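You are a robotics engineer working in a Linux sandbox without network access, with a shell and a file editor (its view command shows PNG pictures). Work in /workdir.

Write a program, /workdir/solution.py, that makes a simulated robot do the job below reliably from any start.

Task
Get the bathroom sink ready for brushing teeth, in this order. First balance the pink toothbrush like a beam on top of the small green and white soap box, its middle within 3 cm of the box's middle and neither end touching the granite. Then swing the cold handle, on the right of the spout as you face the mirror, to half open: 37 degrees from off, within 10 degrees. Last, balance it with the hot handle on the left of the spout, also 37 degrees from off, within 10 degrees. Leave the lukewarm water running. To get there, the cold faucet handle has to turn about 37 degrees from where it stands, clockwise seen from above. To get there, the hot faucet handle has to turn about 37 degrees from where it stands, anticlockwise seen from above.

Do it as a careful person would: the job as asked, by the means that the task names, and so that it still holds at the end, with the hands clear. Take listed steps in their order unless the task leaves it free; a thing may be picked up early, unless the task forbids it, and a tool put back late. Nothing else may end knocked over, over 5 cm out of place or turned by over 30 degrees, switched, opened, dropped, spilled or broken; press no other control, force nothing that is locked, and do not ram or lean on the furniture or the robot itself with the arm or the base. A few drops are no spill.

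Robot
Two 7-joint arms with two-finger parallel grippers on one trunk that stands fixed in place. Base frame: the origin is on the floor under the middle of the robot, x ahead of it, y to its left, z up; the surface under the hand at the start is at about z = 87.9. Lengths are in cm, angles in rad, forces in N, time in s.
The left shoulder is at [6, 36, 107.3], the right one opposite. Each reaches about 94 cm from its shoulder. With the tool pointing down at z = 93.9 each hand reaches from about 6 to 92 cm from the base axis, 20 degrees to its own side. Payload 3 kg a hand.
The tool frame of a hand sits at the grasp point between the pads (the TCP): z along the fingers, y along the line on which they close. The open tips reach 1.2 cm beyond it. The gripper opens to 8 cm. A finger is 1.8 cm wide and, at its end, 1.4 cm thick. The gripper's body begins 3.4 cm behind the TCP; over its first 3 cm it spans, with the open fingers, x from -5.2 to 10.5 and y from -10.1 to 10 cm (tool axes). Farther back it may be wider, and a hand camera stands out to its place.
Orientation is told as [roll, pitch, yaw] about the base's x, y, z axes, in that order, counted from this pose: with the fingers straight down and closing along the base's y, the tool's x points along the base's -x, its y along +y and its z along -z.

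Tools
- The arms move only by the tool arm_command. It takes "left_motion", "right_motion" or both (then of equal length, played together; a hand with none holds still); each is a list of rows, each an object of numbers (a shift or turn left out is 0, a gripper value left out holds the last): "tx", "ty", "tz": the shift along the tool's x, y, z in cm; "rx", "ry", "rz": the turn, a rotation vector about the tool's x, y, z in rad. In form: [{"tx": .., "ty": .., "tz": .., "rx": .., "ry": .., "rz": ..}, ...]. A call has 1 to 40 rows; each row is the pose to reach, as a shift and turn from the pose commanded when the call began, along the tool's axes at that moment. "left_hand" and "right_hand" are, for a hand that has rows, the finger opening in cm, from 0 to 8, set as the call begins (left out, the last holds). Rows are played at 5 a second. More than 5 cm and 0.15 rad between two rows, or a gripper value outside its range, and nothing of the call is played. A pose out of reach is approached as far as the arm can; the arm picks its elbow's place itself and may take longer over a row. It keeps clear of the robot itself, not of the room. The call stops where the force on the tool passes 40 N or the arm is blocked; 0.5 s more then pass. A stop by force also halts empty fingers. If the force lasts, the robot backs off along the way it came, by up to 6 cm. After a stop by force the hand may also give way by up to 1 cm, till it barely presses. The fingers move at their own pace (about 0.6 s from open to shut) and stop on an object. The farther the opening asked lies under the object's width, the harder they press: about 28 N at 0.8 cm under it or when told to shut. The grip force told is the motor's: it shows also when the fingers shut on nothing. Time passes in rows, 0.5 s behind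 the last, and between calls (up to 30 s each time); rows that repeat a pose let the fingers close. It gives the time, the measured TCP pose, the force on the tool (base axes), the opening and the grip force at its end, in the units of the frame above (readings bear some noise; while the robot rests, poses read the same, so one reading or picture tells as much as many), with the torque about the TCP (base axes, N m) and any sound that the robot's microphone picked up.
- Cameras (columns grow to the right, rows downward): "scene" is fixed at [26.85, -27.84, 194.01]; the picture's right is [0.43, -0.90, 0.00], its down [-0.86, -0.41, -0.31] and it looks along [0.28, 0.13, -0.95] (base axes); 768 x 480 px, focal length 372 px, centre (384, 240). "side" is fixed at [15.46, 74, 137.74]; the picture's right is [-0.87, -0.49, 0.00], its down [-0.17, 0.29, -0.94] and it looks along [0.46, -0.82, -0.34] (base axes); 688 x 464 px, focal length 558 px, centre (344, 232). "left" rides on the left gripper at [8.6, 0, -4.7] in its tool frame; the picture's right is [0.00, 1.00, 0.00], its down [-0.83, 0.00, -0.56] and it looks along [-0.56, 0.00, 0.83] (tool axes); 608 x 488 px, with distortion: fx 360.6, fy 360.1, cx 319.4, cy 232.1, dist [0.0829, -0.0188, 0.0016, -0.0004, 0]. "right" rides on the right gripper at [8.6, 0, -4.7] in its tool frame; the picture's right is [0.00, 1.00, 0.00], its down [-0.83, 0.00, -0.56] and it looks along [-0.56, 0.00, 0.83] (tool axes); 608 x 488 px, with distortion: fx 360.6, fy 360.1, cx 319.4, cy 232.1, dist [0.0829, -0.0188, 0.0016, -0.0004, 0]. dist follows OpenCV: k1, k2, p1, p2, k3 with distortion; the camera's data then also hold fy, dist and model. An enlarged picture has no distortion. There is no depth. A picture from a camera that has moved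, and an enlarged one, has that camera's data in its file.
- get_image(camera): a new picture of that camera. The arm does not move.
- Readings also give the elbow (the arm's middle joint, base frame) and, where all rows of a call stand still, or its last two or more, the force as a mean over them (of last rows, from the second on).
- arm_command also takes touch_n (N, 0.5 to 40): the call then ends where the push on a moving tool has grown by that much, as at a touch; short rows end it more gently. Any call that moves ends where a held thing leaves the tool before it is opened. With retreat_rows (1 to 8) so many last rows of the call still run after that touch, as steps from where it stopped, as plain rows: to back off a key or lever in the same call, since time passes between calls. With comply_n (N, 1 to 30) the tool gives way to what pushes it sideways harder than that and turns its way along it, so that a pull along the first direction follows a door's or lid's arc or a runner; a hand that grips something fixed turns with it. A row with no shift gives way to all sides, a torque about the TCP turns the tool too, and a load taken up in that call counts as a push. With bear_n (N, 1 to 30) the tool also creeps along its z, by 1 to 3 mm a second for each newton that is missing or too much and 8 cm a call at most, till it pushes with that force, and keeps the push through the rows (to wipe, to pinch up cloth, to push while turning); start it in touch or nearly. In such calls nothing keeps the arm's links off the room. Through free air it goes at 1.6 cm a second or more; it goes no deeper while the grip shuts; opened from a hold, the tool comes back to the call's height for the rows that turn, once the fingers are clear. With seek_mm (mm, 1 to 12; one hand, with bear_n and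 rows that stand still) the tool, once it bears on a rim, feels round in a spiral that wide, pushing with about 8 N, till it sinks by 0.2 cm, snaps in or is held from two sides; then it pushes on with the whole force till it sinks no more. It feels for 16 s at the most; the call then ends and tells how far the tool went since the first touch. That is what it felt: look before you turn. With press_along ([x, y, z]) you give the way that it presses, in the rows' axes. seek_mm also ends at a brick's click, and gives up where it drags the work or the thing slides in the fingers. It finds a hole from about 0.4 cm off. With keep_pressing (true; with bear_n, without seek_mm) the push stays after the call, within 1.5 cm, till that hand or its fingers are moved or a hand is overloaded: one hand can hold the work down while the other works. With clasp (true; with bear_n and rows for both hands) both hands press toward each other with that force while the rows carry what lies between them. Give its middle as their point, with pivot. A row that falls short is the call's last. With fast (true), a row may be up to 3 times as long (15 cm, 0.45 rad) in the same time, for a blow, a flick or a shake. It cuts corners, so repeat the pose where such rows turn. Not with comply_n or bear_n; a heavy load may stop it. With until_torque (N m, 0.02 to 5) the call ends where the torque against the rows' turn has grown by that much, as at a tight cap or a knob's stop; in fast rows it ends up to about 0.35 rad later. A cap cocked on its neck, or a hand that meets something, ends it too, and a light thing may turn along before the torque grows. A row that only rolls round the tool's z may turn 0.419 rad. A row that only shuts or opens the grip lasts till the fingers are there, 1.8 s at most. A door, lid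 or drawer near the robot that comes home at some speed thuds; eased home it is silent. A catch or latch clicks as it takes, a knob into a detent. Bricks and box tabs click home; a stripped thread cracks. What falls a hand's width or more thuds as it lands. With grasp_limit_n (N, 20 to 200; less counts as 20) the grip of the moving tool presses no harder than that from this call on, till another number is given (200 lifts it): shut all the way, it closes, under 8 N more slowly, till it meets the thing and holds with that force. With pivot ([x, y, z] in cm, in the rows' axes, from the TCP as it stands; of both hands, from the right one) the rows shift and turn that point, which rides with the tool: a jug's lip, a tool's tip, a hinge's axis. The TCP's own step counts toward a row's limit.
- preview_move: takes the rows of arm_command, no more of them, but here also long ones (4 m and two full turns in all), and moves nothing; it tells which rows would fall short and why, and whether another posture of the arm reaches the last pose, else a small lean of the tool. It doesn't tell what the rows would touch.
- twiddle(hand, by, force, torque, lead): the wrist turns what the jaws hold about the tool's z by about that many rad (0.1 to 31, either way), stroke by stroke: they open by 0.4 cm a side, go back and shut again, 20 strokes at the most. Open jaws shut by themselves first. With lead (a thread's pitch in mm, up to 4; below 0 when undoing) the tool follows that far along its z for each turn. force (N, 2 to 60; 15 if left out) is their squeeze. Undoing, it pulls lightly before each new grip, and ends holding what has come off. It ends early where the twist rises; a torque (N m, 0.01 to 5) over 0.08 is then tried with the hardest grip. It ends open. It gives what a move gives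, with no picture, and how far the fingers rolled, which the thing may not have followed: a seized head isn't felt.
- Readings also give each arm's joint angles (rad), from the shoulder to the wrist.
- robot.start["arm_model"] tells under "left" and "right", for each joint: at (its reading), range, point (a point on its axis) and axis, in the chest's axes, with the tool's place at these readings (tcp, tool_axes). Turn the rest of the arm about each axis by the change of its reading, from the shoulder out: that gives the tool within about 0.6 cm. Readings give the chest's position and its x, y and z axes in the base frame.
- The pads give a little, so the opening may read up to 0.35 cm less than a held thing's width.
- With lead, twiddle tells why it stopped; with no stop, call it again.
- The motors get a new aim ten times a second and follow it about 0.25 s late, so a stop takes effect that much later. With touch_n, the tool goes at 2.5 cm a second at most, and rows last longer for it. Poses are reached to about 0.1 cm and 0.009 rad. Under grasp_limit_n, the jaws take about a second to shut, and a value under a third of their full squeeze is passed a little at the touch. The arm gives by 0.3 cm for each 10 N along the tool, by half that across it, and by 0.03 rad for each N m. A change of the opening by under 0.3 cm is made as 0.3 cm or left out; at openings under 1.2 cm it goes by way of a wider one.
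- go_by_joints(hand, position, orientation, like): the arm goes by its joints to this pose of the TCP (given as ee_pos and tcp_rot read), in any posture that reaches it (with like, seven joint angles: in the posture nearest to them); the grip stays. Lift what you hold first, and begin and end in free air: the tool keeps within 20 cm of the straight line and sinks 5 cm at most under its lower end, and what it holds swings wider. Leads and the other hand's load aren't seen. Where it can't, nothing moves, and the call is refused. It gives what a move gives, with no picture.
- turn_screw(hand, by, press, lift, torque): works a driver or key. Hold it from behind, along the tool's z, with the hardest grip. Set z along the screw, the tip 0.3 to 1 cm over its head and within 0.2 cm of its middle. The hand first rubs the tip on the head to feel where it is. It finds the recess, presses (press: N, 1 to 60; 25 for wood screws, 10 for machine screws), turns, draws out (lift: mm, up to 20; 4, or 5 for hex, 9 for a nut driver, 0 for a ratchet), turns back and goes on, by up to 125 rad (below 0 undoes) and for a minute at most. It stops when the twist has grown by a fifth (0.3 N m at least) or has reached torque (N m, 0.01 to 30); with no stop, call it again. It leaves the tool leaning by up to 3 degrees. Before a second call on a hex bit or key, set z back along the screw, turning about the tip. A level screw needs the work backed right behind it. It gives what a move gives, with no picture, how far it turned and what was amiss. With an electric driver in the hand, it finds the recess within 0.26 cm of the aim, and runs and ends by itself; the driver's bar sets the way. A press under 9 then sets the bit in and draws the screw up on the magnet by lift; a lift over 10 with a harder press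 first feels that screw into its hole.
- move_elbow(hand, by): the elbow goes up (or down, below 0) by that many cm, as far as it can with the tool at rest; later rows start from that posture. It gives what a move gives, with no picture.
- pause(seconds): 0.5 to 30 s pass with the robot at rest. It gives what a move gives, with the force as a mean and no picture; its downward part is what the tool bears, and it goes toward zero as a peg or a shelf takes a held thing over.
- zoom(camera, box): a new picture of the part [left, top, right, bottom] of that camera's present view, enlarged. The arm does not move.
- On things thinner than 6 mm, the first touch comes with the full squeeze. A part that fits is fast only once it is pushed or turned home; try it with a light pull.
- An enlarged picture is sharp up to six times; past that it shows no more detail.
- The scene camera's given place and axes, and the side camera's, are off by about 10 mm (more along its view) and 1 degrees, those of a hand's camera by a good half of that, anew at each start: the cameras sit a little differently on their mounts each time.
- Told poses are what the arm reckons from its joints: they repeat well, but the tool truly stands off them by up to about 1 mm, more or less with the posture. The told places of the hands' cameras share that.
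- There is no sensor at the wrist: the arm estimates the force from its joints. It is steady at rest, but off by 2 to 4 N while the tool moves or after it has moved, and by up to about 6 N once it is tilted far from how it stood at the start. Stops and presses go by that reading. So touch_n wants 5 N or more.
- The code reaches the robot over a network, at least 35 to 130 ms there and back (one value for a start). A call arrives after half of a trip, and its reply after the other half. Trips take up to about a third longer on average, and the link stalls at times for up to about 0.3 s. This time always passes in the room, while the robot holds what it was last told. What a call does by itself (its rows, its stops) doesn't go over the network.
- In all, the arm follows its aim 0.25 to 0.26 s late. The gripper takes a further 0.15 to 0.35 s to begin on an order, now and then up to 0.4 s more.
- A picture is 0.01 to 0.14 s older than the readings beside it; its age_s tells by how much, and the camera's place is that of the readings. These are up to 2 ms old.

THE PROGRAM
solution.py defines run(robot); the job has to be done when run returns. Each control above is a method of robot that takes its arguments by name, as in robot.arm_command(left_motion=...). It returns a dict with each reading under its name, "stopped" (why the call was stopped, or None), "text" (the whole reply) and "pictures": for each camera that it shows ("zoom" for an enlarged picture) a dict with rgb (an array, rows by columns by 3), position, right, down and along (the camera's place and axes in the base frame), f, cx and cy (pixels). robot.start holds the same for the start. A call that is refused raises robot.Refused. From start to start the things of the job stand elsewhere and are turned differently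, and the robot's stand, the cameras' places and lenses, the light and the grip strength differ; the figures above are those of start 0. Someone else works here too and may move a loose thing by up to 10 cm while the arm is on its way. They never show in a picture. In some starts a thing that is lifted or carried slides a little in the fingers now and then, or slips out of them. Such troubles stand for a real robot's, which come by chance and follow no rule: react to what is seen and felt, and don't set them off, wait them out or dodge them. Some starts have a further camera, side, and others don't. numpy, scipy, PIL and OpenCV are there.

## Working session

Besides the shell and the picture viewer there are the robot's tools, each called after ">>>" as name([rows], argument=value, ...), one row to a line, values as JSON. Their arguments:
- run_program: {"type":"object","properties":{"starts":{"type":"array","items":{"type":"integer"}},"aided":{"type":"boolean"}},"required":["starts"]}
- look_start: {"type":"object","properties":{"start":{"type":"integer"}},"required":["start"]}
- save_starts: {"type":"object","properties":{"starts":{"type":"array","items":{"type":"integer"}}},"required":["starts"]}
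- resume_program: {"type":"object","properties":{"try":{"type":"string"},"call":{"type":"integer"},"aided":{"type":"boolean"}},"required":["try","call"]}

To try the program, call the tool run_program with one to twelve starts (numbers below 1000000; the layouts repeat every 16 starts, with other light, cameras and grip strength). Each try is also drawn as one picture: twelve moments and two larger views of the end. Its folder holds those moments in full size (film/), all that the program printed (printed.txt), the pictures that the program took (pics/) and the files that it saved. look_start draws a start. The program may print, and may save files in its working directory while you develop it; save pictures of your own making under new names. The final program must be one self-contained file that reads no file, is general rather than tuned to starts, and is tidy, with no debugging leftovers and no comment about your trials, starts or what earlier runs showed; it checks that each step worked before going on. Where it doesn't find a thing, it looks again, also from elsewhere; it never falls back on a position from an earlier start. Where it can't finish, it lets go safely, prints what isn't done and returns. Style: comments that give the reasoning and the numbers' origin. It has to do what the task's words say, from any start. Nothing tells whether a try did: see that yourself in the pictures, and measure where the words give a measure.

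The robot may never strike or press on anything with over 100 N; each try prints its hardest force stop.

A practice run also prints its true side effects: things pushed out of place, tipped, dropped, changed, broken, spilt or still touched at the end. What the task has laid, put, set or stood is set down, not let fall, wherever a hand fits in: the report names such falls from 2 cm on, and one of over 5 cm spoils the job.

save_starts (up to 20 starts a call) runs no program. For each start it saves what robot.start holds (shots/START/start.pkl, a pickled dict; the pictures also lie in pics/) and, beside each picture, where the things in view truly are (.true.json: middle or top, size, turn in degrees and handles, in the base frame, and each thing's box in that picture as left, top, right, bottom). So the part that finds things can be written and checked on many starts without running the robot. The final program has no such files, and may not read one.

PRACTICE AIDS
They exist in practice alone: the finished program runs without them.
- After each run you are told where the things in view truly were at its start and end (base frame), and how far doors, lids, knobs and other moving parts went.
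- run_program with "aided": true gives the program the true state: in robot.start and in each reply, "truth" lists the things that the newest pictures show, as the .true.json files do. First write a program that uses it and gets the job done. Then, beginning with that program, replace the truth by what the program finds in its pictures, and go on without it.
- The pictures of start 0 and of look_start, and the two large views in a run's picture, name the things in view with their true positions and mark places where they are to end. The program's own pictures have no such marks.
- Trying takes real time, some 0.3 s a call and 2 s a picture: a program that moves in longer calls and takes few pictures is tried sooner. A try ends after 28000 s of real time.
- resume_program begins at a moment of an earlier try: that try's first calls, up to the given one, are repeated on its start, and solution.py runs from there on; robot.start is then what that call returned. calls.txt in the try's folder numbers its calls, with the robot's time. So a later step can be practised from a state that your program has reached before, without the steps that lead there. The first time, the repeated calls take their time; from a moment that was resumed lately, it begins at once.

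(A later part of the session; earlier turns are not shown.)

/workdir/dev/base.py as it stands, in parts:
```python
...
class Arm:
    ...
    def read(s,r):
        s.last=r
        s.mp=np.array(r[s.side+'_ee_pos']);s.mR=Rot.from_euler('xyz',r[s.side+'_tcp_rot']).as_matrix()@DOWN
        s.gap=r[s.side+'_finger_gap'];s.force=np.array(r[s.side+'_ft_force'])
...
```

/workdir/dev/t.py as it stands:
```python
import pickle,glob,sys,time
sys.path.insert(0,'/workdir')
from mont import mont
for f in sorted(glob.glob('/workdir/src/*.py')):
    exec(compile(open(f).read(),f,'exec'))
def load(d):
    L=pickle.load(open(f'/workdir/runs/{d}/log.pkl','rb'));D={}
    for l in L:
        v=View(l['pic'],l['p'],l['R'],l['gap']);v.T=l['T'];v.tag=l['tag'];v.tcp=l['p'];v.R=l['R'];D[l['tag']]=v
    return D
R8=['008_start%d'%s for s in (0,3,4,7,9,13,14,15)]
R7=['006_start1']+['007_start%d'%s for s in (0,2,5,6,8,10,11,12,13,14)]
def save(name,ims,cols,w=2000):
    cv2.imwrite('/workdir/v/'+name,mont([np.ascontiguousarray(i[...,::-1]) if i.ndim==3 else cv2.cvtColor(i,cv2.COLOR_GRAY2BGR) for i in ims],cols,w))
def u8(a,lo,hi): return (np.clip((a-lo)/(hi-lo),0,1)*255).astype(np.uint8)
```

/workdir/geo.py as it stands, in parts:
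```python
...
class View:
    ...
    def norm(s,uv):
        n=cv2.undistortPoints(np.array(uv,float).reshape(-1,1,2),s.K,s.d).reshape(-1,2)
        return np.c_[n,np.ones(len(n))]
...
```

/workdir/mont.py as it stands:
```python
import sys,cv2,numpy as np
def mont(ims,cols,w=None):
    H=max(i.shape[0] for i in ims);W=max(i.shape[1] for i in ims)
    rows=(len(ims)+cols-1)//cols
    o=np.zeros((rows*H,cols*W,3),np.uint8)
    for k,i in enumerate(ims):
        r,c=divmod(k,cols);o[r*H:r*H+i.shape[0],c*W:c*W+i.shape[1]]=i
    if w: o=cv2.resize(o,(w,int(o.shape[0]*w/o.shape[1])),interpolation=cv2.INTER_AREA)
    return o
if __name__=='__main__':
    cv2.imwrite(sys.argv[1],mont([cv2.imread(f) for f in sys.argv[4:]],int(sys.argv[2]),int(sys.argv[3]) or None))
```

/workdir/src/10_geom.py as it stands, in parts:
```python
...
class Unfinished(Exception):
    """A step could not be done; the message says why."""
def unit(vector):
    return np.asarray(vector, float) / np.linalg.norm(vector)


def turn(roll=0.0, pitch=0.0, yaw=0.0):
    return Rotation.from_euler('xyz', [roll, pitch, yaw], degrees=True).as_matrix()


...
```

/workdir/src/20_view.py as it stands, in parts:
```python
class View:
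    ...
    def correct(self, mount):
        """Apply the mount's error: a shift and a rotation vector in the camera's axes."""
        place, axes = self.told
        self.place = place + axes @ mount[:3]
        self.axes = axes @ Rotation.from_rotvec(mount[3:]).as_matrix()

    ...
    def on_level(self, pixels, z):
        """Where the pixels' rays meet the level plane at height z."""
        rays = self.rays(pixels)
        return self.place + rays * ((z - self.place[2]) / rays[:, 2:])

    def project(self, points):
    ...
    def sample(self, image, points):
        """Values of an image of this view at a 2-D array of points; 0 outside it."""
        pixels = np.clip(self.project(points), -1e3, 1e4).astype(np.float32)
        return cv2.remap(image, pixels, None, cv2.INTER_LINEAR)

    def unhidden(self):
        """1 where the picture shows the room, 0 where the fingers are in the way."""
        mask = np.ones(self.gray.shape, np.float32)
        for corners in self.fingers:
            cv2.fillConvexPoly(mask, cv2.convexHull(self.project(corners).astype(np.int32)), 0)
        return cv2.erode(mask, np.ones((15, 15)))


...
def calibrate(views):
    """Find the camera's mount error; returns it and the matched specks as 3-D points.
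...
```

View /workdir/v/a.png

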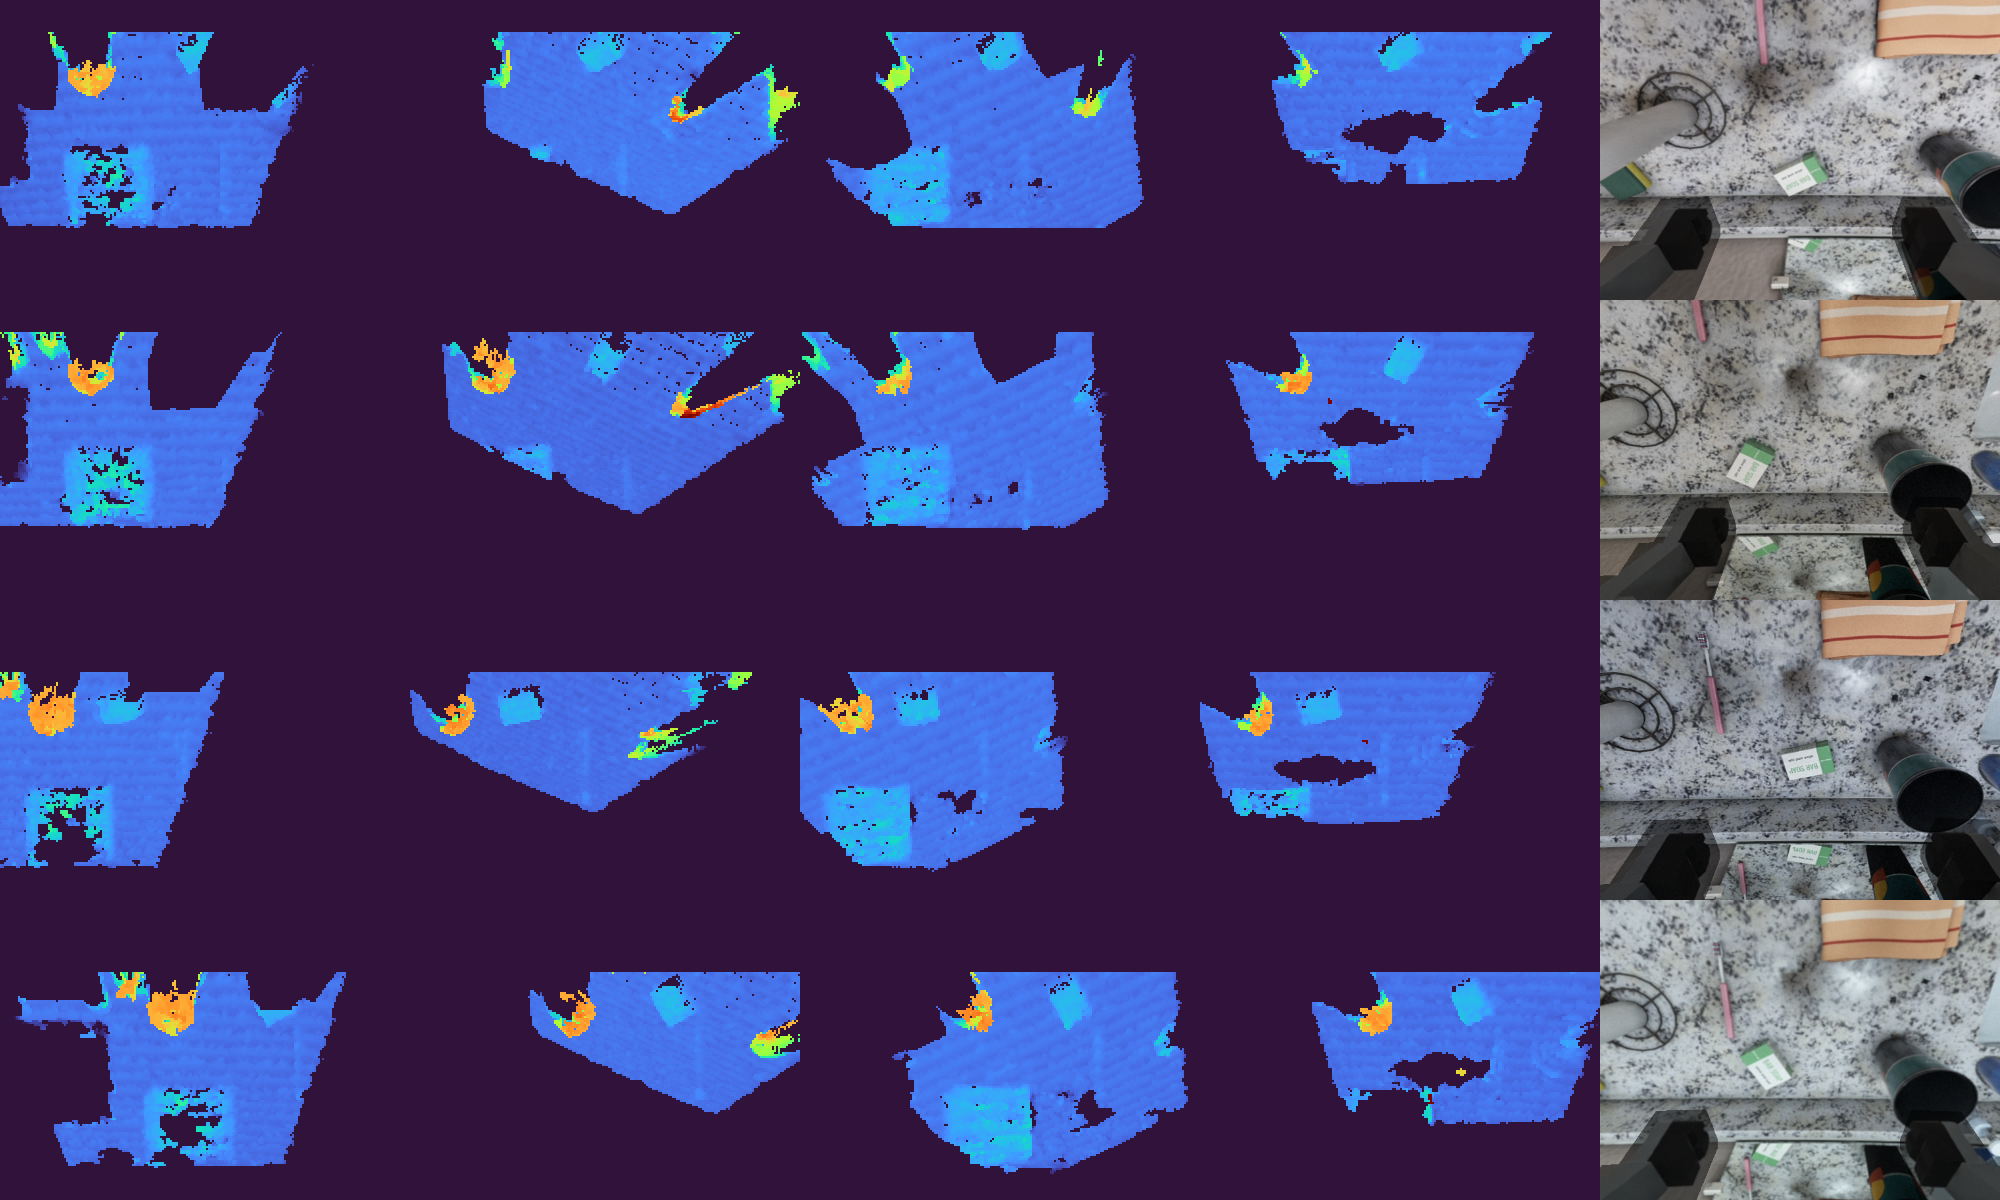

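```bash
cd /workdir; cat > dev/t2.py <<'E'
exec(open('/workdir/dev/t.py').read())
def chroma(v):
    L=np.log(cv2.GaussianBlur(v.rgb.astype(np.float32),(0,0),0.8)+12)
    c=np.stack([L[...,0]-L[...,1],L[...,2]-L[...,1]],-1)
    k=(v.unhidden()>0)&(v.gray>np.median(v.gray)*.8)
    return c-np.median(c[k],0),np.median(c[k],0)
ims=[]
for d in R7+R8:
    D=load(d);cal=[D[k] for k in ('r0','r1','r2','r3','r00','r10','r20','r30') if k in D]
    m,P=calibrate(cal)
    for k in D:
        if k[0] in 'rb':D[k].correct(m)
    o=d+' '
    for k in ('r0','r00','b1'):
        if k not in D:continue
        v=D[k];c,w=chroma(v);b=np.array(v.T['pink toothbrush']['centre']);yw=v.T['pink toothbrush']['yaw'];ax=-turn(yaw=yw)[:,0]
        s=lambda P:np.median(v.sample(c,P[None])[0],0).round(2)
        o+=f"{k} wb{w.round(2)} handle{s(b+np.linspace(-1,8,20)[:,None]*ax+[0,0,.1])} head{s(b+np.linspace(-8.5,-6.5,20)[:,None]*ax+[0,0,.7])} "
    v=D.get('r3',D.get('r30'));c,w=chroma(v);B=v.T['bar soap box'];b=np.array(B['centre'])+[0,0,1.6];A=turn(yaw=B['yaw'])
    s=lambda P:np.median(v.sample(c,P[None])[0],0).round(2)
    o+=f"boxends {s(b+A[:,0]*3.6+np.linspace(-2,2,9)[:,None]*A[:,1])} {s(b-A[:,0]*3.6+np.linspace(-2,2,9)[:,None]*A[:,1])}"
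    print(o)
    u,w=np.meshgrid(np.arange(-7,7,.05),np.arange(-5,5,.05))
    ims.append(v.sample(v.rgb,b+u[...,None]*A[:,0]-w[...,None]*A[:,1]))
    if 'b1' in D:
        v=D['b0'];b=np.array(v.T['pink toothbrush']['centre']);u,w=np.meshgrid(np.arange(-11,11,.04),np.arange(-2,2,.04))
        ims2=globals().setdefault('ims2',[]);ims2.append(v.sample(v.rgb,b+u[...,None]*np.array([1,0,0])-w[...,None]*np.array([0,1,0])))
        v=D['r0'];ims2.append(v.sample(v.rgb,b+u[...,None]*np.array([1,0,0])-w[...,None]*np.array([0,1,0])))
a=mont([i[...,::-1] for i in ims],7);b=mont([i[...,::-1] for i in ims2],4,a.shape[1]);cv2.imwrite('v/a.png',np.vstack([a,b]))
E
python3 dev/t2.py
```

```text
006_start1 r0 wb[-0.02  0.04] handle[0.22 0.07] head[0.12 0.06] b1 wb[-0.02  0.03] handle[0.25 0.09] head[0.06 0.03] boxends [-0.01 -0.01] [-0.29 -0.22]
007_start0 r0 wb[0.   0.01] handle[0.23 0.08] head[0.12 0.05] b1 wb[0.   0.01] handle[0.27 0.09] head[0.28 0.04] boxends [-0.02 -0.02] [-0.34 -0.26]
007_start2 r0 wb[-0.15  0.1 ] handle[0.21 0.07] head[0.11 0.06] b1 wb[-0.13  0.08] handle[-0. -0.] head[0. 0.] boxends [-0.01 -0.02] [-0.32 -0.24]
007_start5 r0 wb[ 0.02 -0.04] handle[0.24 0.08] head[0.13 0.06] b1 wb[ 0.03 -0.05] handle[0.25 0.1 ] head[0.1 0. ] boxends [-0.01  0.  ] [-0.38 -0.29]
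007_start6 r0 wb[0.   0.02] handle[0.24 0.08] head[0. 0.] b1 wb[0.01 0.01] handle[0.25 0.1 ] head[0.27 0.05] boxends [-0.01 -0.01] [-0.36 -0.28]
007_start8 r0 wb[-0.04  0.04] handle[0.18 0.05] head[0.1  0.06] b1 wb[-0.03  0.02] handle[0.28 0.1 ] head[0. 0.] boxends [ 0.01 -0.03] [-0.3  -0.21]
007_start10 r0 wb[-0.03  0.01] handle[0.21 0.07] head[0.11 0.05] b1 wb[-0.03  0.01] handle[0.24 0.09] head[0.32 0.01] boxends [-0.01 -0.01] [-0.25 -0.18]
007_start11 r0 wb[ 0.06 -0.  ] handle[0.23 0.08] head[0.12 0.04] b1 wb[ 0.06 -0.01] handle[0.28 0.11] head[0.26 0.04] boxends [ 0.01 -0.03] [-0.34 -0.25]
007_start12 r0 wb[ 0.03 -0.01] handle[0.25 0.08] head[0.12 0.05] b1 wb[ 0.03 -0.01] handle[0.27 0.09] head[0.35 0.06] boxends [-0.01 -0.01] [-0.37 -0.29]
007_start13 r0 wb[-0.03  0.04] handle[0.28 0.09] head[0.13 0.06] b1 wb[-0.03  0.04] handle[0.28 0.1 ] head[0.17 0.07] boxends [-0.   -0.03] [-0.35 -0.26]
007_start14 r0 wb[-0.04  0.02] handle[0.23 0.08] head[0.11 0.06] b1 wb[-0.04  0.01] handle[0.24 0.09] head[ 0.09 -0.  ] boxends [-0.01 -0.01] [-0.37 -0.29]
008_start0 r00 wb[0.   0.01] handle[0.24 0.08] head[0.12 0.06] boxends [-0.01 -0.02] [-0.34 -0.26]
008_start3 r00 wb[ 0.   -0.01] handle[0.24 0.08] head[0. 0.] boxends [ 0.   -0.01] [-0.34 -0.29]
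008_start4 r00 wb[-0.01 -0.02] handle[0.18 0.06] head[0.11 0.05] boxends [ 0.01 -0.06] [-0.28 -0.26]
008_start7 r00 wb[ 0.02 -0.04] handle[0. 0.] head[0. 0.] boxends [-0.02 -0.  ] [-0.36 -0.31]
008_start9 r00 wb[-0.02  0.01] handle[0.19 0.06] head[0.11 0.05] boxends [-0.   -0.01] [-0.31 -0.25]
008_start13 r00 wb[-0.03  0.04] handle[0.28 0.09] head[0. 0.] boxends [-0.01 -0.03] [-0.37 -0.29]
008_start14 r00 wb[-0.04  0.02] handle[0.23 0.08] head[0.11 0.05] boxends [ 0.   -0.01] [-0.33 -0.27]
008_start15 r00 wb[ 0.01 -0.  ] handle[0.23 0.08] head[0.09 0.06] boxends [-0.   -0.01] [-0.34 -0.28]
```

View /workdir/v/a.png

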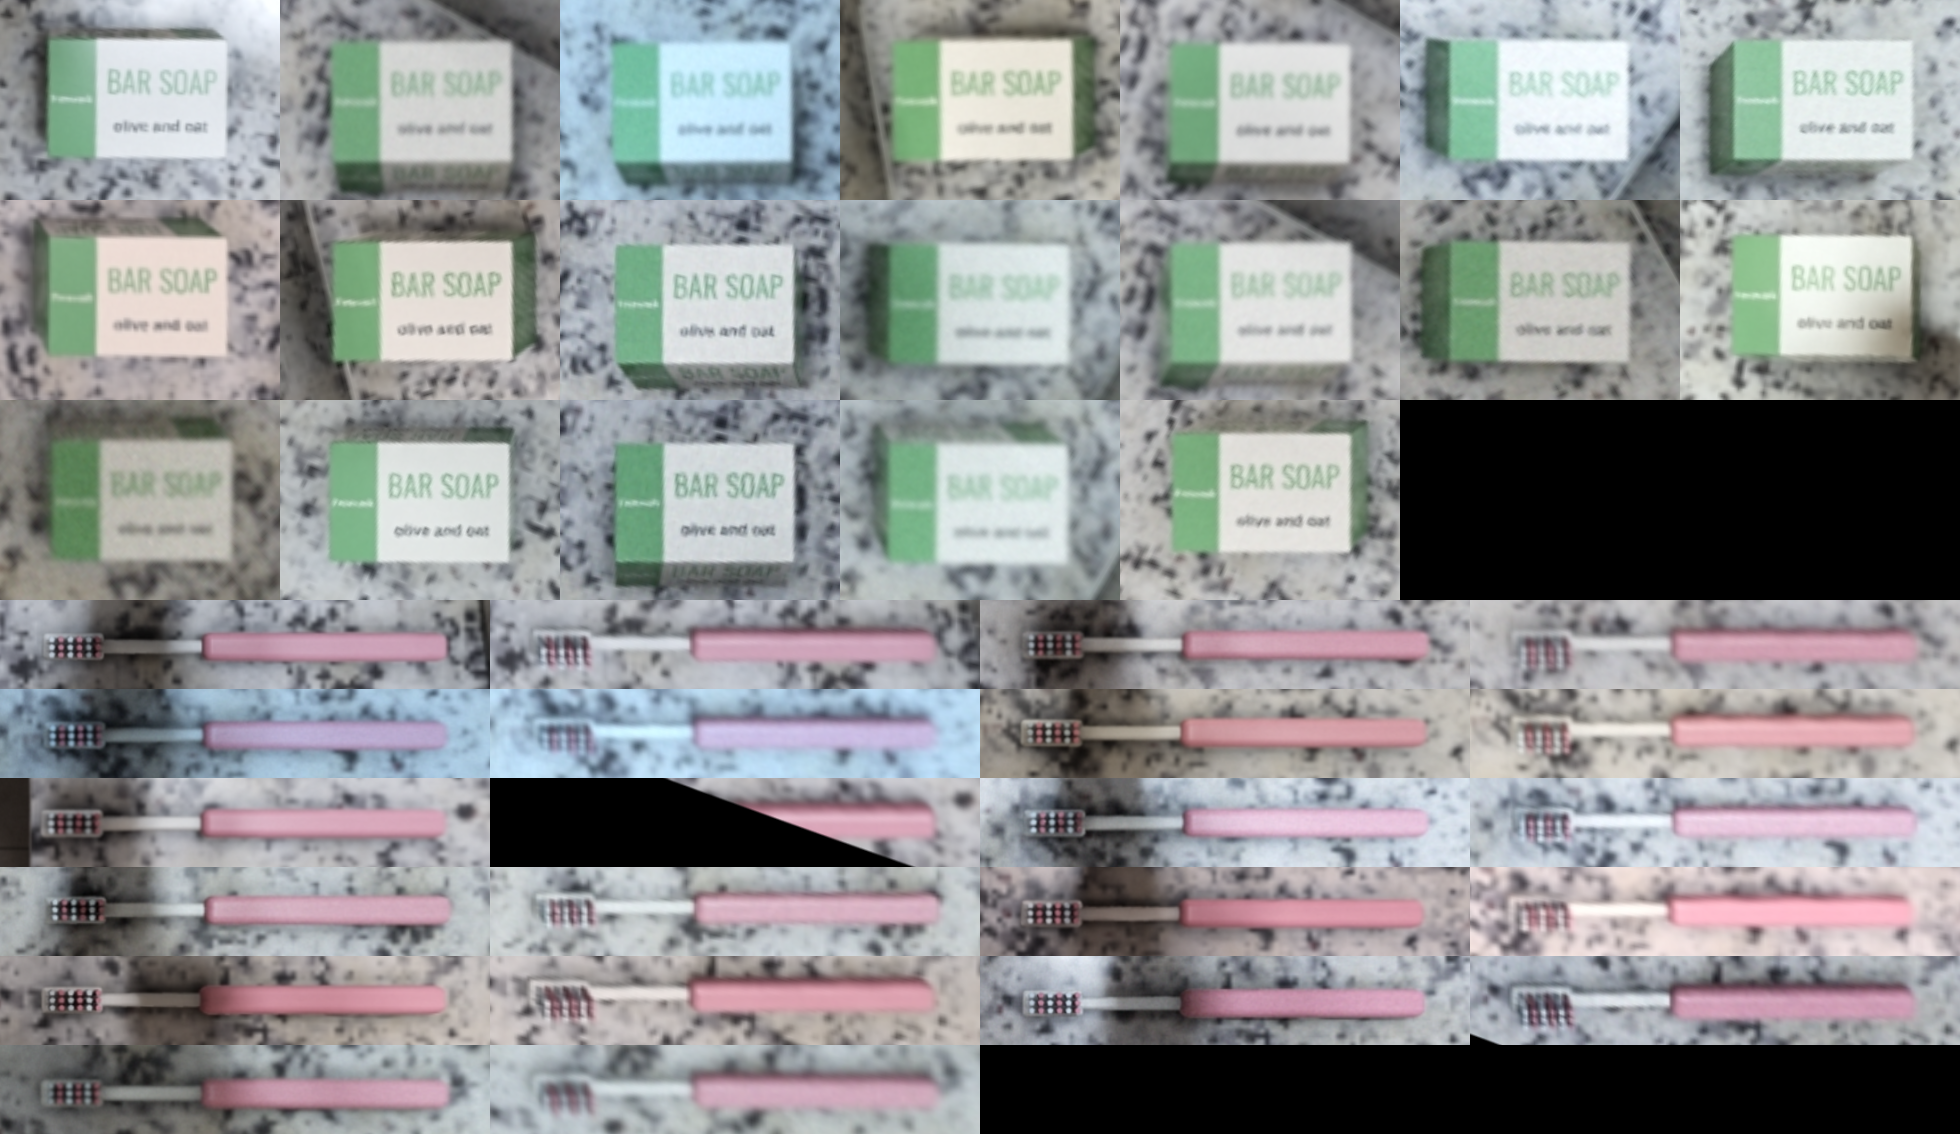

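```bash
cd /workdir; cat > src/05_const.py <<'E'
# Sizes of the things, measured in calibrated hand-camera pictures.
BOX_LENGTH, BOX_WIDTH, BOX_HEIGHT = 9.0, 6.0, 3.2
BRUSH_HALF = 9.1            # from the brush's middle to either end
HANDLE_LENGTH, HANDLE_WIDTH, HANDLE_THICK = 11.0, 1.25, 0.9
HANDLE_AT = BRUSH_HALF - HANDLE_LENGTH / 2      # the handle's centre, from the middle
WEIGHT_AT = 2.5             # the centre of mass lies this far towards the butt
SPLASH_HEIGHT = 10.4        # granite backsplash
MIRROR_BACK = 1.6           # the mirror's face behind the backsplash's

E
cat > src/30_room.py <<'E'
class Room:
    """The counter's height and the backsplash's face, from triangulated specks."""

    def __init__(self, points):
        heights = points[:, 2]
        counts, edges = np.histogram(heights, np.arange(50, 120, 0.4))
        self.counter = np.median(heights[abs(heights - edges[counts.argmax()] - 0.2) < 0.5])
        raised = points[abs(heights - self.counter - SPLASH_HEIGHT / 2) < 4, :2]

        def on_one_line(yaw):
            depth = raised @ turn(yaw=yaw)[:2, 0]
            near = abs(depth[:, None] - depth) < 0.25
            return raised[near[near.sum(1).argmax()]]

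        face = max(map(on_one_line, np.arange(-30, 30.1, 0.5)), key=len) if len(raised) else []
        if len(face) < 15:
            raise Unfinished('the backsplash was not found')
        slope, offset = np.polyfit(face[:, 1], face[:, 0], 1)
        self.yaw = -np.degrees(np.arctan(slope))
        self.axes = turn(yaw=self.yaw)              # towards the wall, to the left, up
        self.origin = np.array([offset, 0, self.counter])

    def before_wall(self, points):
        """How far the points lie in front of the backsplash."""
        return (self.origin - points) @ self.axes[:, 0]

    def tints(self, view):
        """Pink and green maps of a view, and the mask of where they are valid.

        Colour ratios ignore shade, and the grey granite that fills the picture
        gives the white balance. Rays that pass over the backsplash are masked,
        because the mirror shows a second brush and box.
        """
        valid = view.unhidden()
        rows, cols = np.indices(valid.shape)
        rays = view.rays(np.c_[cols.ravel(), rows.ravel()]).reshape(*valid.shape, 3)
        drop = view.place[2] - self.counter - (SPLASH_HEIGHT - 2)
        valid *= (rays @ self.axes[:, 0]) * max(drop, 0.1) < -rays[..., 2] * self.before_wall(view.place)
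        logs = np.log(cv2.GaussianBlur(view.rgb.astype(np.float32), (0, 0), 0.8) + 12)
        ratios = logs[..., ::2] - logs[..., 1:2]
        granite = (valid > 0) & (view.gray > 0.8 * np.median(view.gray))
        red, blue = np.moveaxis(ratios - np.median(ratios[granite], 0), -1, 0)
        # Against green, the handle reads red +0.23, blue +0.08 and the box's band
        # -0.33, -0.26. Orange and red cloth has less blue than pink, lilac more.
        pink = red - 3 * np.maximum(0.2 * red - blue, 0) - 2 * np.maximum(blue - 0.7 * red, 0)
        green = np.minimum(-red / 0.25, -blue / 0.18)
        return np.clip(pink / 0.2, 0, 1) * valid, np.clip(green, 0, 1) * valid, valid


E
cat > src/40_find.py <<'E'
Brush = namedtuple('Brush', 'middle axis')      # on the handle's centre line; axis: head to butt
Box = namedtuple('Box', 'top yaw')              # middle of the top face; yaw of the long side


def handle_ends(view, room, z):
    """Both ends of the pink handle, as seen on the level z, or None."""
    pink, _, valid = room.tints(view)
    inner = cv2.erode(valid, np.ones((5, 5)), borderValue=0) > 0
    labels, _ = ndimage.label(pink > 0.5)
    found = []
    for number, region in enumerate(ndimage.find_objects(labels), 1):
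        blob = labels[region] == number
        if blob.sum() < 150 or not inner[region][blob].all():       # a speck, or cut off
            continue
        rows, cols = np.nonzero(blob)
        spots = view.on_level(np.c_[cols + region[1].start, rows + region[0].start], z)
        area = np.linalg.norm(spots - view.place, axis=1) ** 3      # counter area per pixel
        centre = np.average(spots, 0, area)
        spread, axes = np.linalg.eigh(np.cov(spots[:, :2].T, aweights=area))
        width, length = np.sqrt(12 * np.abs(spread))                # those of an even bar
        if 0.85 < length / HANDLE_LENGTH < 1.3 and 0.6 < width / HANDLE_WIDTH < 2:
            half = np.r_[axes[:, 1], 0] * length / 2
            found.append((abs(length - HANDLE_LENGTH), centre - half, centre + half))
    return np.array(min(found, key=lambda f: f[0])[1:]) if found else None


def fit_handle(sightings, guess, trust):
    """The brush whose handle best covers the (view, ends) sightings, and the misfit.

    `trust` holds the height and slope to those of the guess, which one view cannot tell.
    """
    def brush(values):
        return Brush(values[:3], turn(pitch=-values[4], yaw=values[3])[:, 0])

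    def misses(values):
        middle, axis = brush(values)
        model = middle + np.outer(HANDLE_AT + np.array([-0.5, 0.5]) * HANDLE_LENGTH, axis)
        out = []
        for view, ends in sightings:
            cast = view.place + (model - view.place) * (
                (ends[0, 2] - view.place[2]) / (model[:, 2:] - view.place[2]))
            along, off = unit(ends[1] - ends[0]), cast - ends.mean(0)
            out += [*(off @ np.cross(UP, along)), 0.3 * off.mean(0) @ along]    # ends are vaguer
        return np.r_[out, trust * (values[2] - start[2]), trust * (values[4] - start[4]) / 10]

    start = np.r_[guess.middle, heading(guess.axis), np.degrees(np.arcsin(guess.axis[2]))]
    fit = least_squares(misses, start, loss='soft_l1', f_scale=0.1)
    return brush(fit.x), np.median(abs(fit.fun[:-2]))


def heading(direction):
    return np.degrees(np.arctan2(direction[1], direction[0]))


def find_brush(views, room):
    """The brush in space, from views that see its whole handle from places well apart."""
    z = room.counter + HANDLE_THICK / 2
    sightings = [(view, ends) for view in views if (ends := handle_ends(view, room, z)) is not None]
    if not sightings:
        return None
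    ends = min((e for _, e in sightings),
               key=lambda e: sum(np.linalg.norm(e.mean(0) - o.mean(0)) for _, o in sightings))
    axis = unit(ends[1] - ends[0])
    if np.ptp([view.place @ np.cross(UP, axis) for view, _ in sightings]) < 5:
        return None
    (middle, axis), misfit = fit_handle(sightings, Brush(ends.mean(0) - HANDLE_AT * axis, axis), 0.01)
    if misfit > 0.2 or not -0.5 < middle[2] - room.counter < 7:
        return None

    def bristles(brush):
        """Pinkness of the last 2.5 cm, where the head would be."""
        along, across = np.meshgrid(np.linspace(0.2, 2.5, 8) - BRUSH_HALF, np.linspace(-0.8, 0.8, 7))
        head = (brush.middle + along[..., None] * brush.axis + 0.6 * UP
                + across[..., None] * np.cross(UP, brush.axis))
        return sum(view.sample(room.tints(view)[0], head).mean() for view, _ in sightings)

    return max(Brush(middle, axis), Brush(middle + 2 * HANDLE_AT * axis, -axis), key=bristles)


def find_box(views, room, near, radius):
    """The soap box within `radius` of a point, by the print on its top, or None.

    The views are laid over each other at the height of the top face, where only
    that face falls together, and matched with its pattern at every turn.
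    """
    cell = 0.2
    steps = np.arange(-radius - 7, radius + 7, cell)
    grid = np.stack(np.broadcast_arrays(near[0] + steps[:, None], near[1] + steps,
                                        room.counter + BOX_HEIGHT), -1)
    total, count = 0, 0
    for view in views:
        pink, green, valid = room.tints(view)
        free = valid * (cv2.dilate(pink, np.ones((5, 5))) < 0.5)    # the brush may lie across it
        total, count = total + view.sample(green * free, grid), count + view.sample(free, grid)
    seen = np.float32(count > 0.5)
    green = np.float32(total / np.maximum(count, 0.5)) * seen

    def patch(yaw, along, across):
        x, y = np.meshgrid(*[np.arange(-35, 36) * cell] * 2, indexing='ij')
        u, v = np.moveaxis(np.stack([x, y], -1) @ turn(yaw=yaw)[:2, :2], -1, 0)
        inside = np.minimum(np.minimum(u - along[0], along[1] - u), np.minimum(v - across[0], across[1] - v))
        return np.float32(np.clip(inside / cell + 0.5, 0, 1))

    def mean_green(mask, unseen):
        """Mean over the mask at every place; what is not seen counts as `unseen`."""
        return cv2.filter2D(green + unseen * (1 - seen), -1, mask / mask.sum())

    best = 0.45, None
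    for yaw in range(0, 360, 4):
        band = patch(yaw, (-4.5, -2.1), (-3, 3))
        lettering = patch(yaw, (-1.5, 4.0), (0.1, 1.5))
        white = patch(yaw, (-2.1, 4.5), (-3, 3)) - lettering
        around = patch(yaw, (-5.5, 5.5), (-4, 4)) - patch(yaw, (-4.5, 4.5), (-3, 3))
        score = (mean_green(band, 0.4) + 0.7 * np.minimum(mean_green(lettering, 0.1), 0.4)
                 - 1.5 * mean_green(white, 0.05) - 0.5 * mean_green(around, 0.05))
        score[room.before_wall(grid) < BOX_WIDTH / 2 - 0.5] = 0
        if score.max() > best[0]:
            best = score.max(), Box(grid.reshape(-1, 3)[score.argmax()], yaw)
    return best[1], best[0]


E
cat > dev/t3.py <<'E'
exec(open('/workdir/dev/t.py').read())
def eb(b,T):
    if b is None:return 'None'
    t=T['pink toothbrush'];return f"{(b.middle-t['centre']).round(2)} yaw {(heading(b.axis)-t['yaw'])%360-180:.1f} sl {np.degrees(b.axis[2]):.1f}"
def ex(r,T):
    b,s=r
    if b is None:return 'None'
    t=T['bar soap box'];return f"{(b.top-t['centre'])[:2].round(2)} {(b.yaw-t['yaw']+180)%360-180:.0f} s{s:.2f}"
for d in R7+R8:
    D=load(d);cal=[D[k] for k in ('r0','r1','r2','r3','r00','r10','r20','r30') if k in D]
    m,P=calibrate(cal);room=Room(P);V=[D[k] for k in D if k[0]=='r']
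    for k in D:
        if k[0] in 'rb':D[k].correct(m)
    T=V[-1].T;t=time.time()
    b=find_brush(V,room);t1=time.time()
    print(d,round(room.counter,2),round(room.before_wall(np.array(T['cold faucet handle']['pivot']))-5.2,2),round(room.yaw,2),'brush',eb(b,T),sum(handle_ends(v,room,88.3) is not None for v in V),'box',ex(find_box(V,room,[55,-40],40),T),round(t1-t,1),round(time.time()-t1,1))
    for k in ('b0','b1'):
        if k in D:
            v=D[k];e=handle_ends(v,room,b.middle[2])
            print('    ',k,eb(fit_handle([(v,e)],b,10)[0],v.T) if e is not None else None,end='')
    for k in ('b6','b7'):
        if k in D:
            v=D[k];print('    ',k,ex(find_box([v],room,v.T['bar soap box']['centre'],12),v.T),end='')
    if 'b0' in D:print()
E
python3 dev/t3.py
```

```text
006_start1 87.9 -0.06 -0.07 brush [-0.21 -0.14 -0.24] yaw -0.1 sl 0.4 6 box [-0.1 -0.2] -2 s0.97 0.7 3.6
     b0 [ 0.21 -0.1  -0.24] yaw -0.1 sl 0.4     b1 [ 0.65 -0.09 -0.24] yaw -0.1 sl 0.4     b6 [-0. -0.] -2 s1.01     b7 [-0. -0.] -2 s1.01
007_start0 87.98 -0.45 0.37 brush [-0.08 -0.05 -0.14] yaw -0.2 sl 0.1 4 box [0. 0.] 1 s0.93 0.5 3.8
     b0 [ 0.22 -0.01 -0.14] yaw -0.2 sl 0.1     b1 [ 0.57  0.02 -0.14] yaw -0.1 sl 0.1     b7 [-5.2 -2.2] -15 s0.55
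007_start2 87.98 0.09 -0.26 brush [-0.14 -0.06 -0.19] yaw -0.1 sl 0.2 5 box [-0.1 -0.1] 2 s0.96 0.6 3.8
     b0 [ 0.2  -0.08 -0.19] yaw 0.0 sl 0.2     b1 [ 0.84  0.95 -0.19] yaw -0.0 sl 0.2     b6 [-0.2 -0.2] 2 s0.99     b7 [-0. -0.] 2 s1.02
007_start5 87.87 -0.25 0.13 brush [-0.24  0.01 -0.25] yaw -0.1 sl 0.2 5 box [0. 0.] 1 s0.96 0.6 3.9
     b0 [ 0.12  0.05 -0.25] yaw -0.1 sl 0.2     b1 [ 0.49  0.05 -0.25] yaw -0.0 sl 0.2     b7 [-5.6  6. ] -87 s0.59
007_start6 87.93 -0.22 0.05 brush None 1 box [-0.2 -0.1] 0 s0.95 0.2 3.8Traceback (most recent call last):
  File "/workdir/dev/t3.py", line 19, in <module>
    v=D[k];e=handle_ends(v,room,b.middle[2])
                                ^^^^^^^^
AttributeError: 'NoneType' object has no attribute 'middle'
```

```bash
cd /workdir; python3 - <<'E'
s=open('src/40_find.py').read()
s=s.replace("area = np.linalg.norm(spots - view.place, axis=1) ** 3      # counter area per pixel","area = ((spots - view.place) @ view.axes[:, 2]) ** 3        # counter area per pixel")
s=s.replace("best = 0.45, None","best = 0.3, None").replace("range(0, 360, 4)","range(0, 360, 6)")
open('src/40_find.py','w').write(s)
s=open('dev/t3.py').read()
s=s.replace("        if k in D:\n            v=D[k];e=","        if k in D and b is not None:\n            v=D[k];e=")
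open('dev/t3.py','w').write(s)
E
python3 dev/t3.py
```

```text
006_start1 87.9 -0.06 -0.07 brush [-0.03 -0.14 -0.26] yaw -0.1 sl 0.4 6 box [-0.1 -0.2] -2 s0.97 0.7 2.5
     b0 [ 0.11 -0.1  -0.26] yaw -0.1 sl 0.4     b1 [ 0.44 -0.09 -0.26] yaw -0.1 sl 0.4     b6 [-0. -0.] -2 s1.01     b7 [-0. -0.] -2 s1.01
007_start0 87.98 -0.45 0.37 brush [-0.   -0.05 -0.15] yaw -0.2 sl 0.1 4 box [0. 0.] 1 s0.93 0.6 2.6
     b0 [ 0.12 -0.   -0.15] yaw -0.2 sl 0.1     b1 [ 0.38  0.02 -0.15] yaw -0.1 sl 0.1     b7 [-5. -2.] -17 s0.55
007_start2 87.98 0.09 -0.26 brush [-0.04 -0.06 -0.21] yaw -0.1 sl 0.2 5 box [-0.1 -0.1] 4 s0.96 0.6 2.6
     b0 [ 0.09 -0.08 -0.21] yaw 0.0 sl 0.2     b1 [ 1.24  0.94 -0.21] yaw -0.1 sl 0.2     b6 [-0.2 -0.2] 4 s0.98     b7 [-0. -0.] 4 s1.00
007_start5 87.87 -0.25 0.13 brush [-0.09  0.01 -0.27] yaw -0.1 sl 0.2 5 box [0. 0.] 3 s0.95 0.6 2.6
     b0 [ 0.04  0.05 -0.27] yaw -0.1 sl 0.2     b1 [ 0.33  0.05 -0.27] yaw -0.0 sl 0.2     b7 [-5.6  6. ] -87 s0.59
007_start6 87.93 -0.22 0.05 brush None 1 box [-0.2 -0.1] 0 s0.95 0.2 2.6
     b6 [-0.2 -0.2] 0 s1.00     b7 [-0. -0.] 0 s0.99
007_start8 87.9 -0.05 -0.02 brush [-0.09 -0.05 -0.23] yaw 0.0 sl 0.3 5 box [ 0.  -0.1] 0 s0.91 0.5 2.5
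     b0 [ 0.06 -0.   -0.23] yaw 0.0 sl 0.3     b1 [ 0.04  0.1  -0.23] yaw -0.1 sl 0.3     b6 [-0. -0.] 0 s0.94     b7 [-0. -0.] 0 s1.02
007_start10 87.93 -0.14 0.15 brush [ 0.16  0.08 -0.25] yaw -0.0 sl 0.3 6 box [0.  0.2] 2 s0.95 0.7 2.5
     b0 [ 0.28  0.07 -0.25] yaw -0.1 sl 0.3     b1 [ 0.5   0.06 -0.25] yaw -0.1 sl 0.3     b6 [-0.   0.2] 2 s0.78     b7 [-0. -0.] 2 s0.89
007_start11 87.84 -0.16 -0.06 brush [-0.15 -0.09 -0.34] yaw -0.2 sl 0.2 6 box [ 0.  -0.1] -4 s0.93 0.7 2.5
     b0 [-0.05 -0.06 -0.34] yaw -0.1 sl 0.2     b1 [ 0.27 -0.06 -0.34] yaw -0.0 sl 0.2     b6 [-0.2 -0. ] 2 s0.97     b7 [-0.2 -0. ] 2 s1.00
007_start12 87.82 -0.24 0.14 brush [-0.04  0.05 -0.33] yaw 0.2 sl 0.0 6 box [0.1 0.1] 2 s0.95 0.7 2.5
     b0 [ 0.13  0.05 -0.33] yaw 0.0 sl 0.0     b1 [ 0.56  0.03 -0.33] yaw -0.0 sl 0.0     b7 [ 0.2 -0. ] 2 s0.97
007_start13 87.89 -0.18 0.02 brush [-0.12 -0.17 -0.19] yaw -0.0 sl -0.2 6 box [-0.1 -0.3] -1 s0.99 0.7 2.4
     b0 [-0.02 -0.11 -0.19] yaw 0.0 sl -0.2     b1 [ 0.21 -0.1  -0.19] yaw 0.1 sl -0.2     b6 [-0.  -0.2] -1 s0.99     b7 [-0.2 -0.2] -1 s1.05
007_start14 87.99 -0.1 0.04 brush [ 0.04 -0.16 -0.22] yaw -0.1 sl 0.6 6 box [-0.1 -0.1] 0 s0.95 0.6 2.4
     b0 [ 0.09 -0.16 -0.22] yaw -0.2 sl 0.6     b1 [ 0.41 -0.17 -0.22] yaw -0.0 sl 0.6     b6 [-0.  -0.2] 0 s0.77     b7 [-0.  -0.2] 0 s0.86
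008_start0 87.94 -0.1 -0.05 brush [-0.02 -0.12 -0.28] yaw -0.0 sl 0.3 6 box [-0.2  0. ] 1 s0.92 0.7 2.5
008_start3 87.96 -0.11 -0.02 brush [-0.02 -0.04 -0.29] yaw -0.0 sl 0.2 5 box [-0.1 -0.1] 0 s0.96 0.6 2.5
008_start4 87.97 -0.09 -0.02 brush [ 0.19 -0.26 -0.27] yaw 0.0 sl 1.0 4 box [ 0.  -0.3] -2 s0.91 0.6 2.6
008_start7 87.97 -0.14 0.11 brush [ 0.01  0.07 -0.05] yaw -0.7 sl -0.3 3 box [-0.1  0.1] 2 s1.00 0.5 2.6
008_start9 88.07 0.21 -0.21 brush [ 0.15  0.01 -0.11] yaw -0.1 sl 0.3 4 box [0. 0.] 1 s0.97 0.5 2.5
008_start13 87.96 -0.03 -0.14 brush [-0.1  -0.18 -0.16] yaw 0.1 sl 0.2 8 box [-0.1 -0.3] -1 s1.02 0.8 2.6
008_start14 87.89 0.08 -0.12 brush [ 0.02 -0.18 -0.32] yaw -0.2 sl 0.4 8 box [-0.1 -0.3] 0 s0.96 0.8 2.5
008_start15 87.69 -0.5 0.19 brush [-0.22 -0.23 -0.52] yaw 0.3 sl 0.4 8 box [-0.4 -0.2] -1 s0.93 0.7 2.5
```

```bash
cd /workdir; cat > dev/t4.py <<'E'
exec(open('/workdir/dev/t.py').read())
LEV=np.array([(0,0,7),(0,.6,8.3),(-.1,2,9.3),(-.25,3.5,9.65),(-.35,4.8,9.7),(-.45,6,9.7),(-.6,7.25,9.75)])
SP=np.array([(0,0,2),(-.5,0,6.5),(-3,0,9),(-7,0,9),(-12.9,0,6.5)])
ims=[]
for d,k in (('007_start5','fa0'),('007_start13','fb1'),('007_start2','fc0'),('007_start10','fa1'),('007_start14','l1'),('007_start12','l2')):
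    D=load(d);m,P=calibrate([D[j] for j in ('l0','l1','l2','fa0','fa1')]);v=D[k];v.correct(m);T=v.T
    F=(np.array(T['cold faucet handle']['pivot'])+T['hot faucet handle']['pivot'])/2;F[2]=87.9
    c=v.project(F+[-4,0,7]);S=3 if k[0]=='f' else 5;w,h=960//S,660//S;x0,y0=int(c[0]-w/2),int(c[1]-h/2)
    im=cv2.warpAffine(v.rgb,np.array([[S,0,-x0*S],[0,S,-y0*S]],float),(960,660),flags=cv2.INTER_CUBIC)
    for s,n in((-1,'cold'),(1,'hot')):
        P=F+[0,5.2*s,0]+(LEV*[1,s,1])@turn(yaw=s*T[n+' faucet handle']['now']).T
        for p in (v.project(P)-[x0,y0])*S:cv2.circle(im,p.astype(int),3,(255,0,0),-1)
    for p in (v.project(F+SP)-[x0,y0])*S:cv2.circle(im,p.astype(int),3,(0,255,0),-1)
    ims.append(im);print(d,m.round(3))
save('a.png',ims,2,1920)
E
python3 dev/t4.py
```

```text
007_start5 [ 0.789  0.04  -0.17  -0.009 -0.003 -0.001]
007_start13 [-0.176  0.413 -0.543 -0.006  0.007  0.004]
007_start2 [ 0.331  0.069 -1.389  0.003 -0.     0.003]
007_start10 [-0.316 -0.168  0.323 -0.003  0.007 -0.012]
007_start14 [ 0.399  0.208 -0.398 -0.005  0.002  0.001]
007_start12 [ 0.197  0.367  0.453  0.002 -0.003 -0.003]
```

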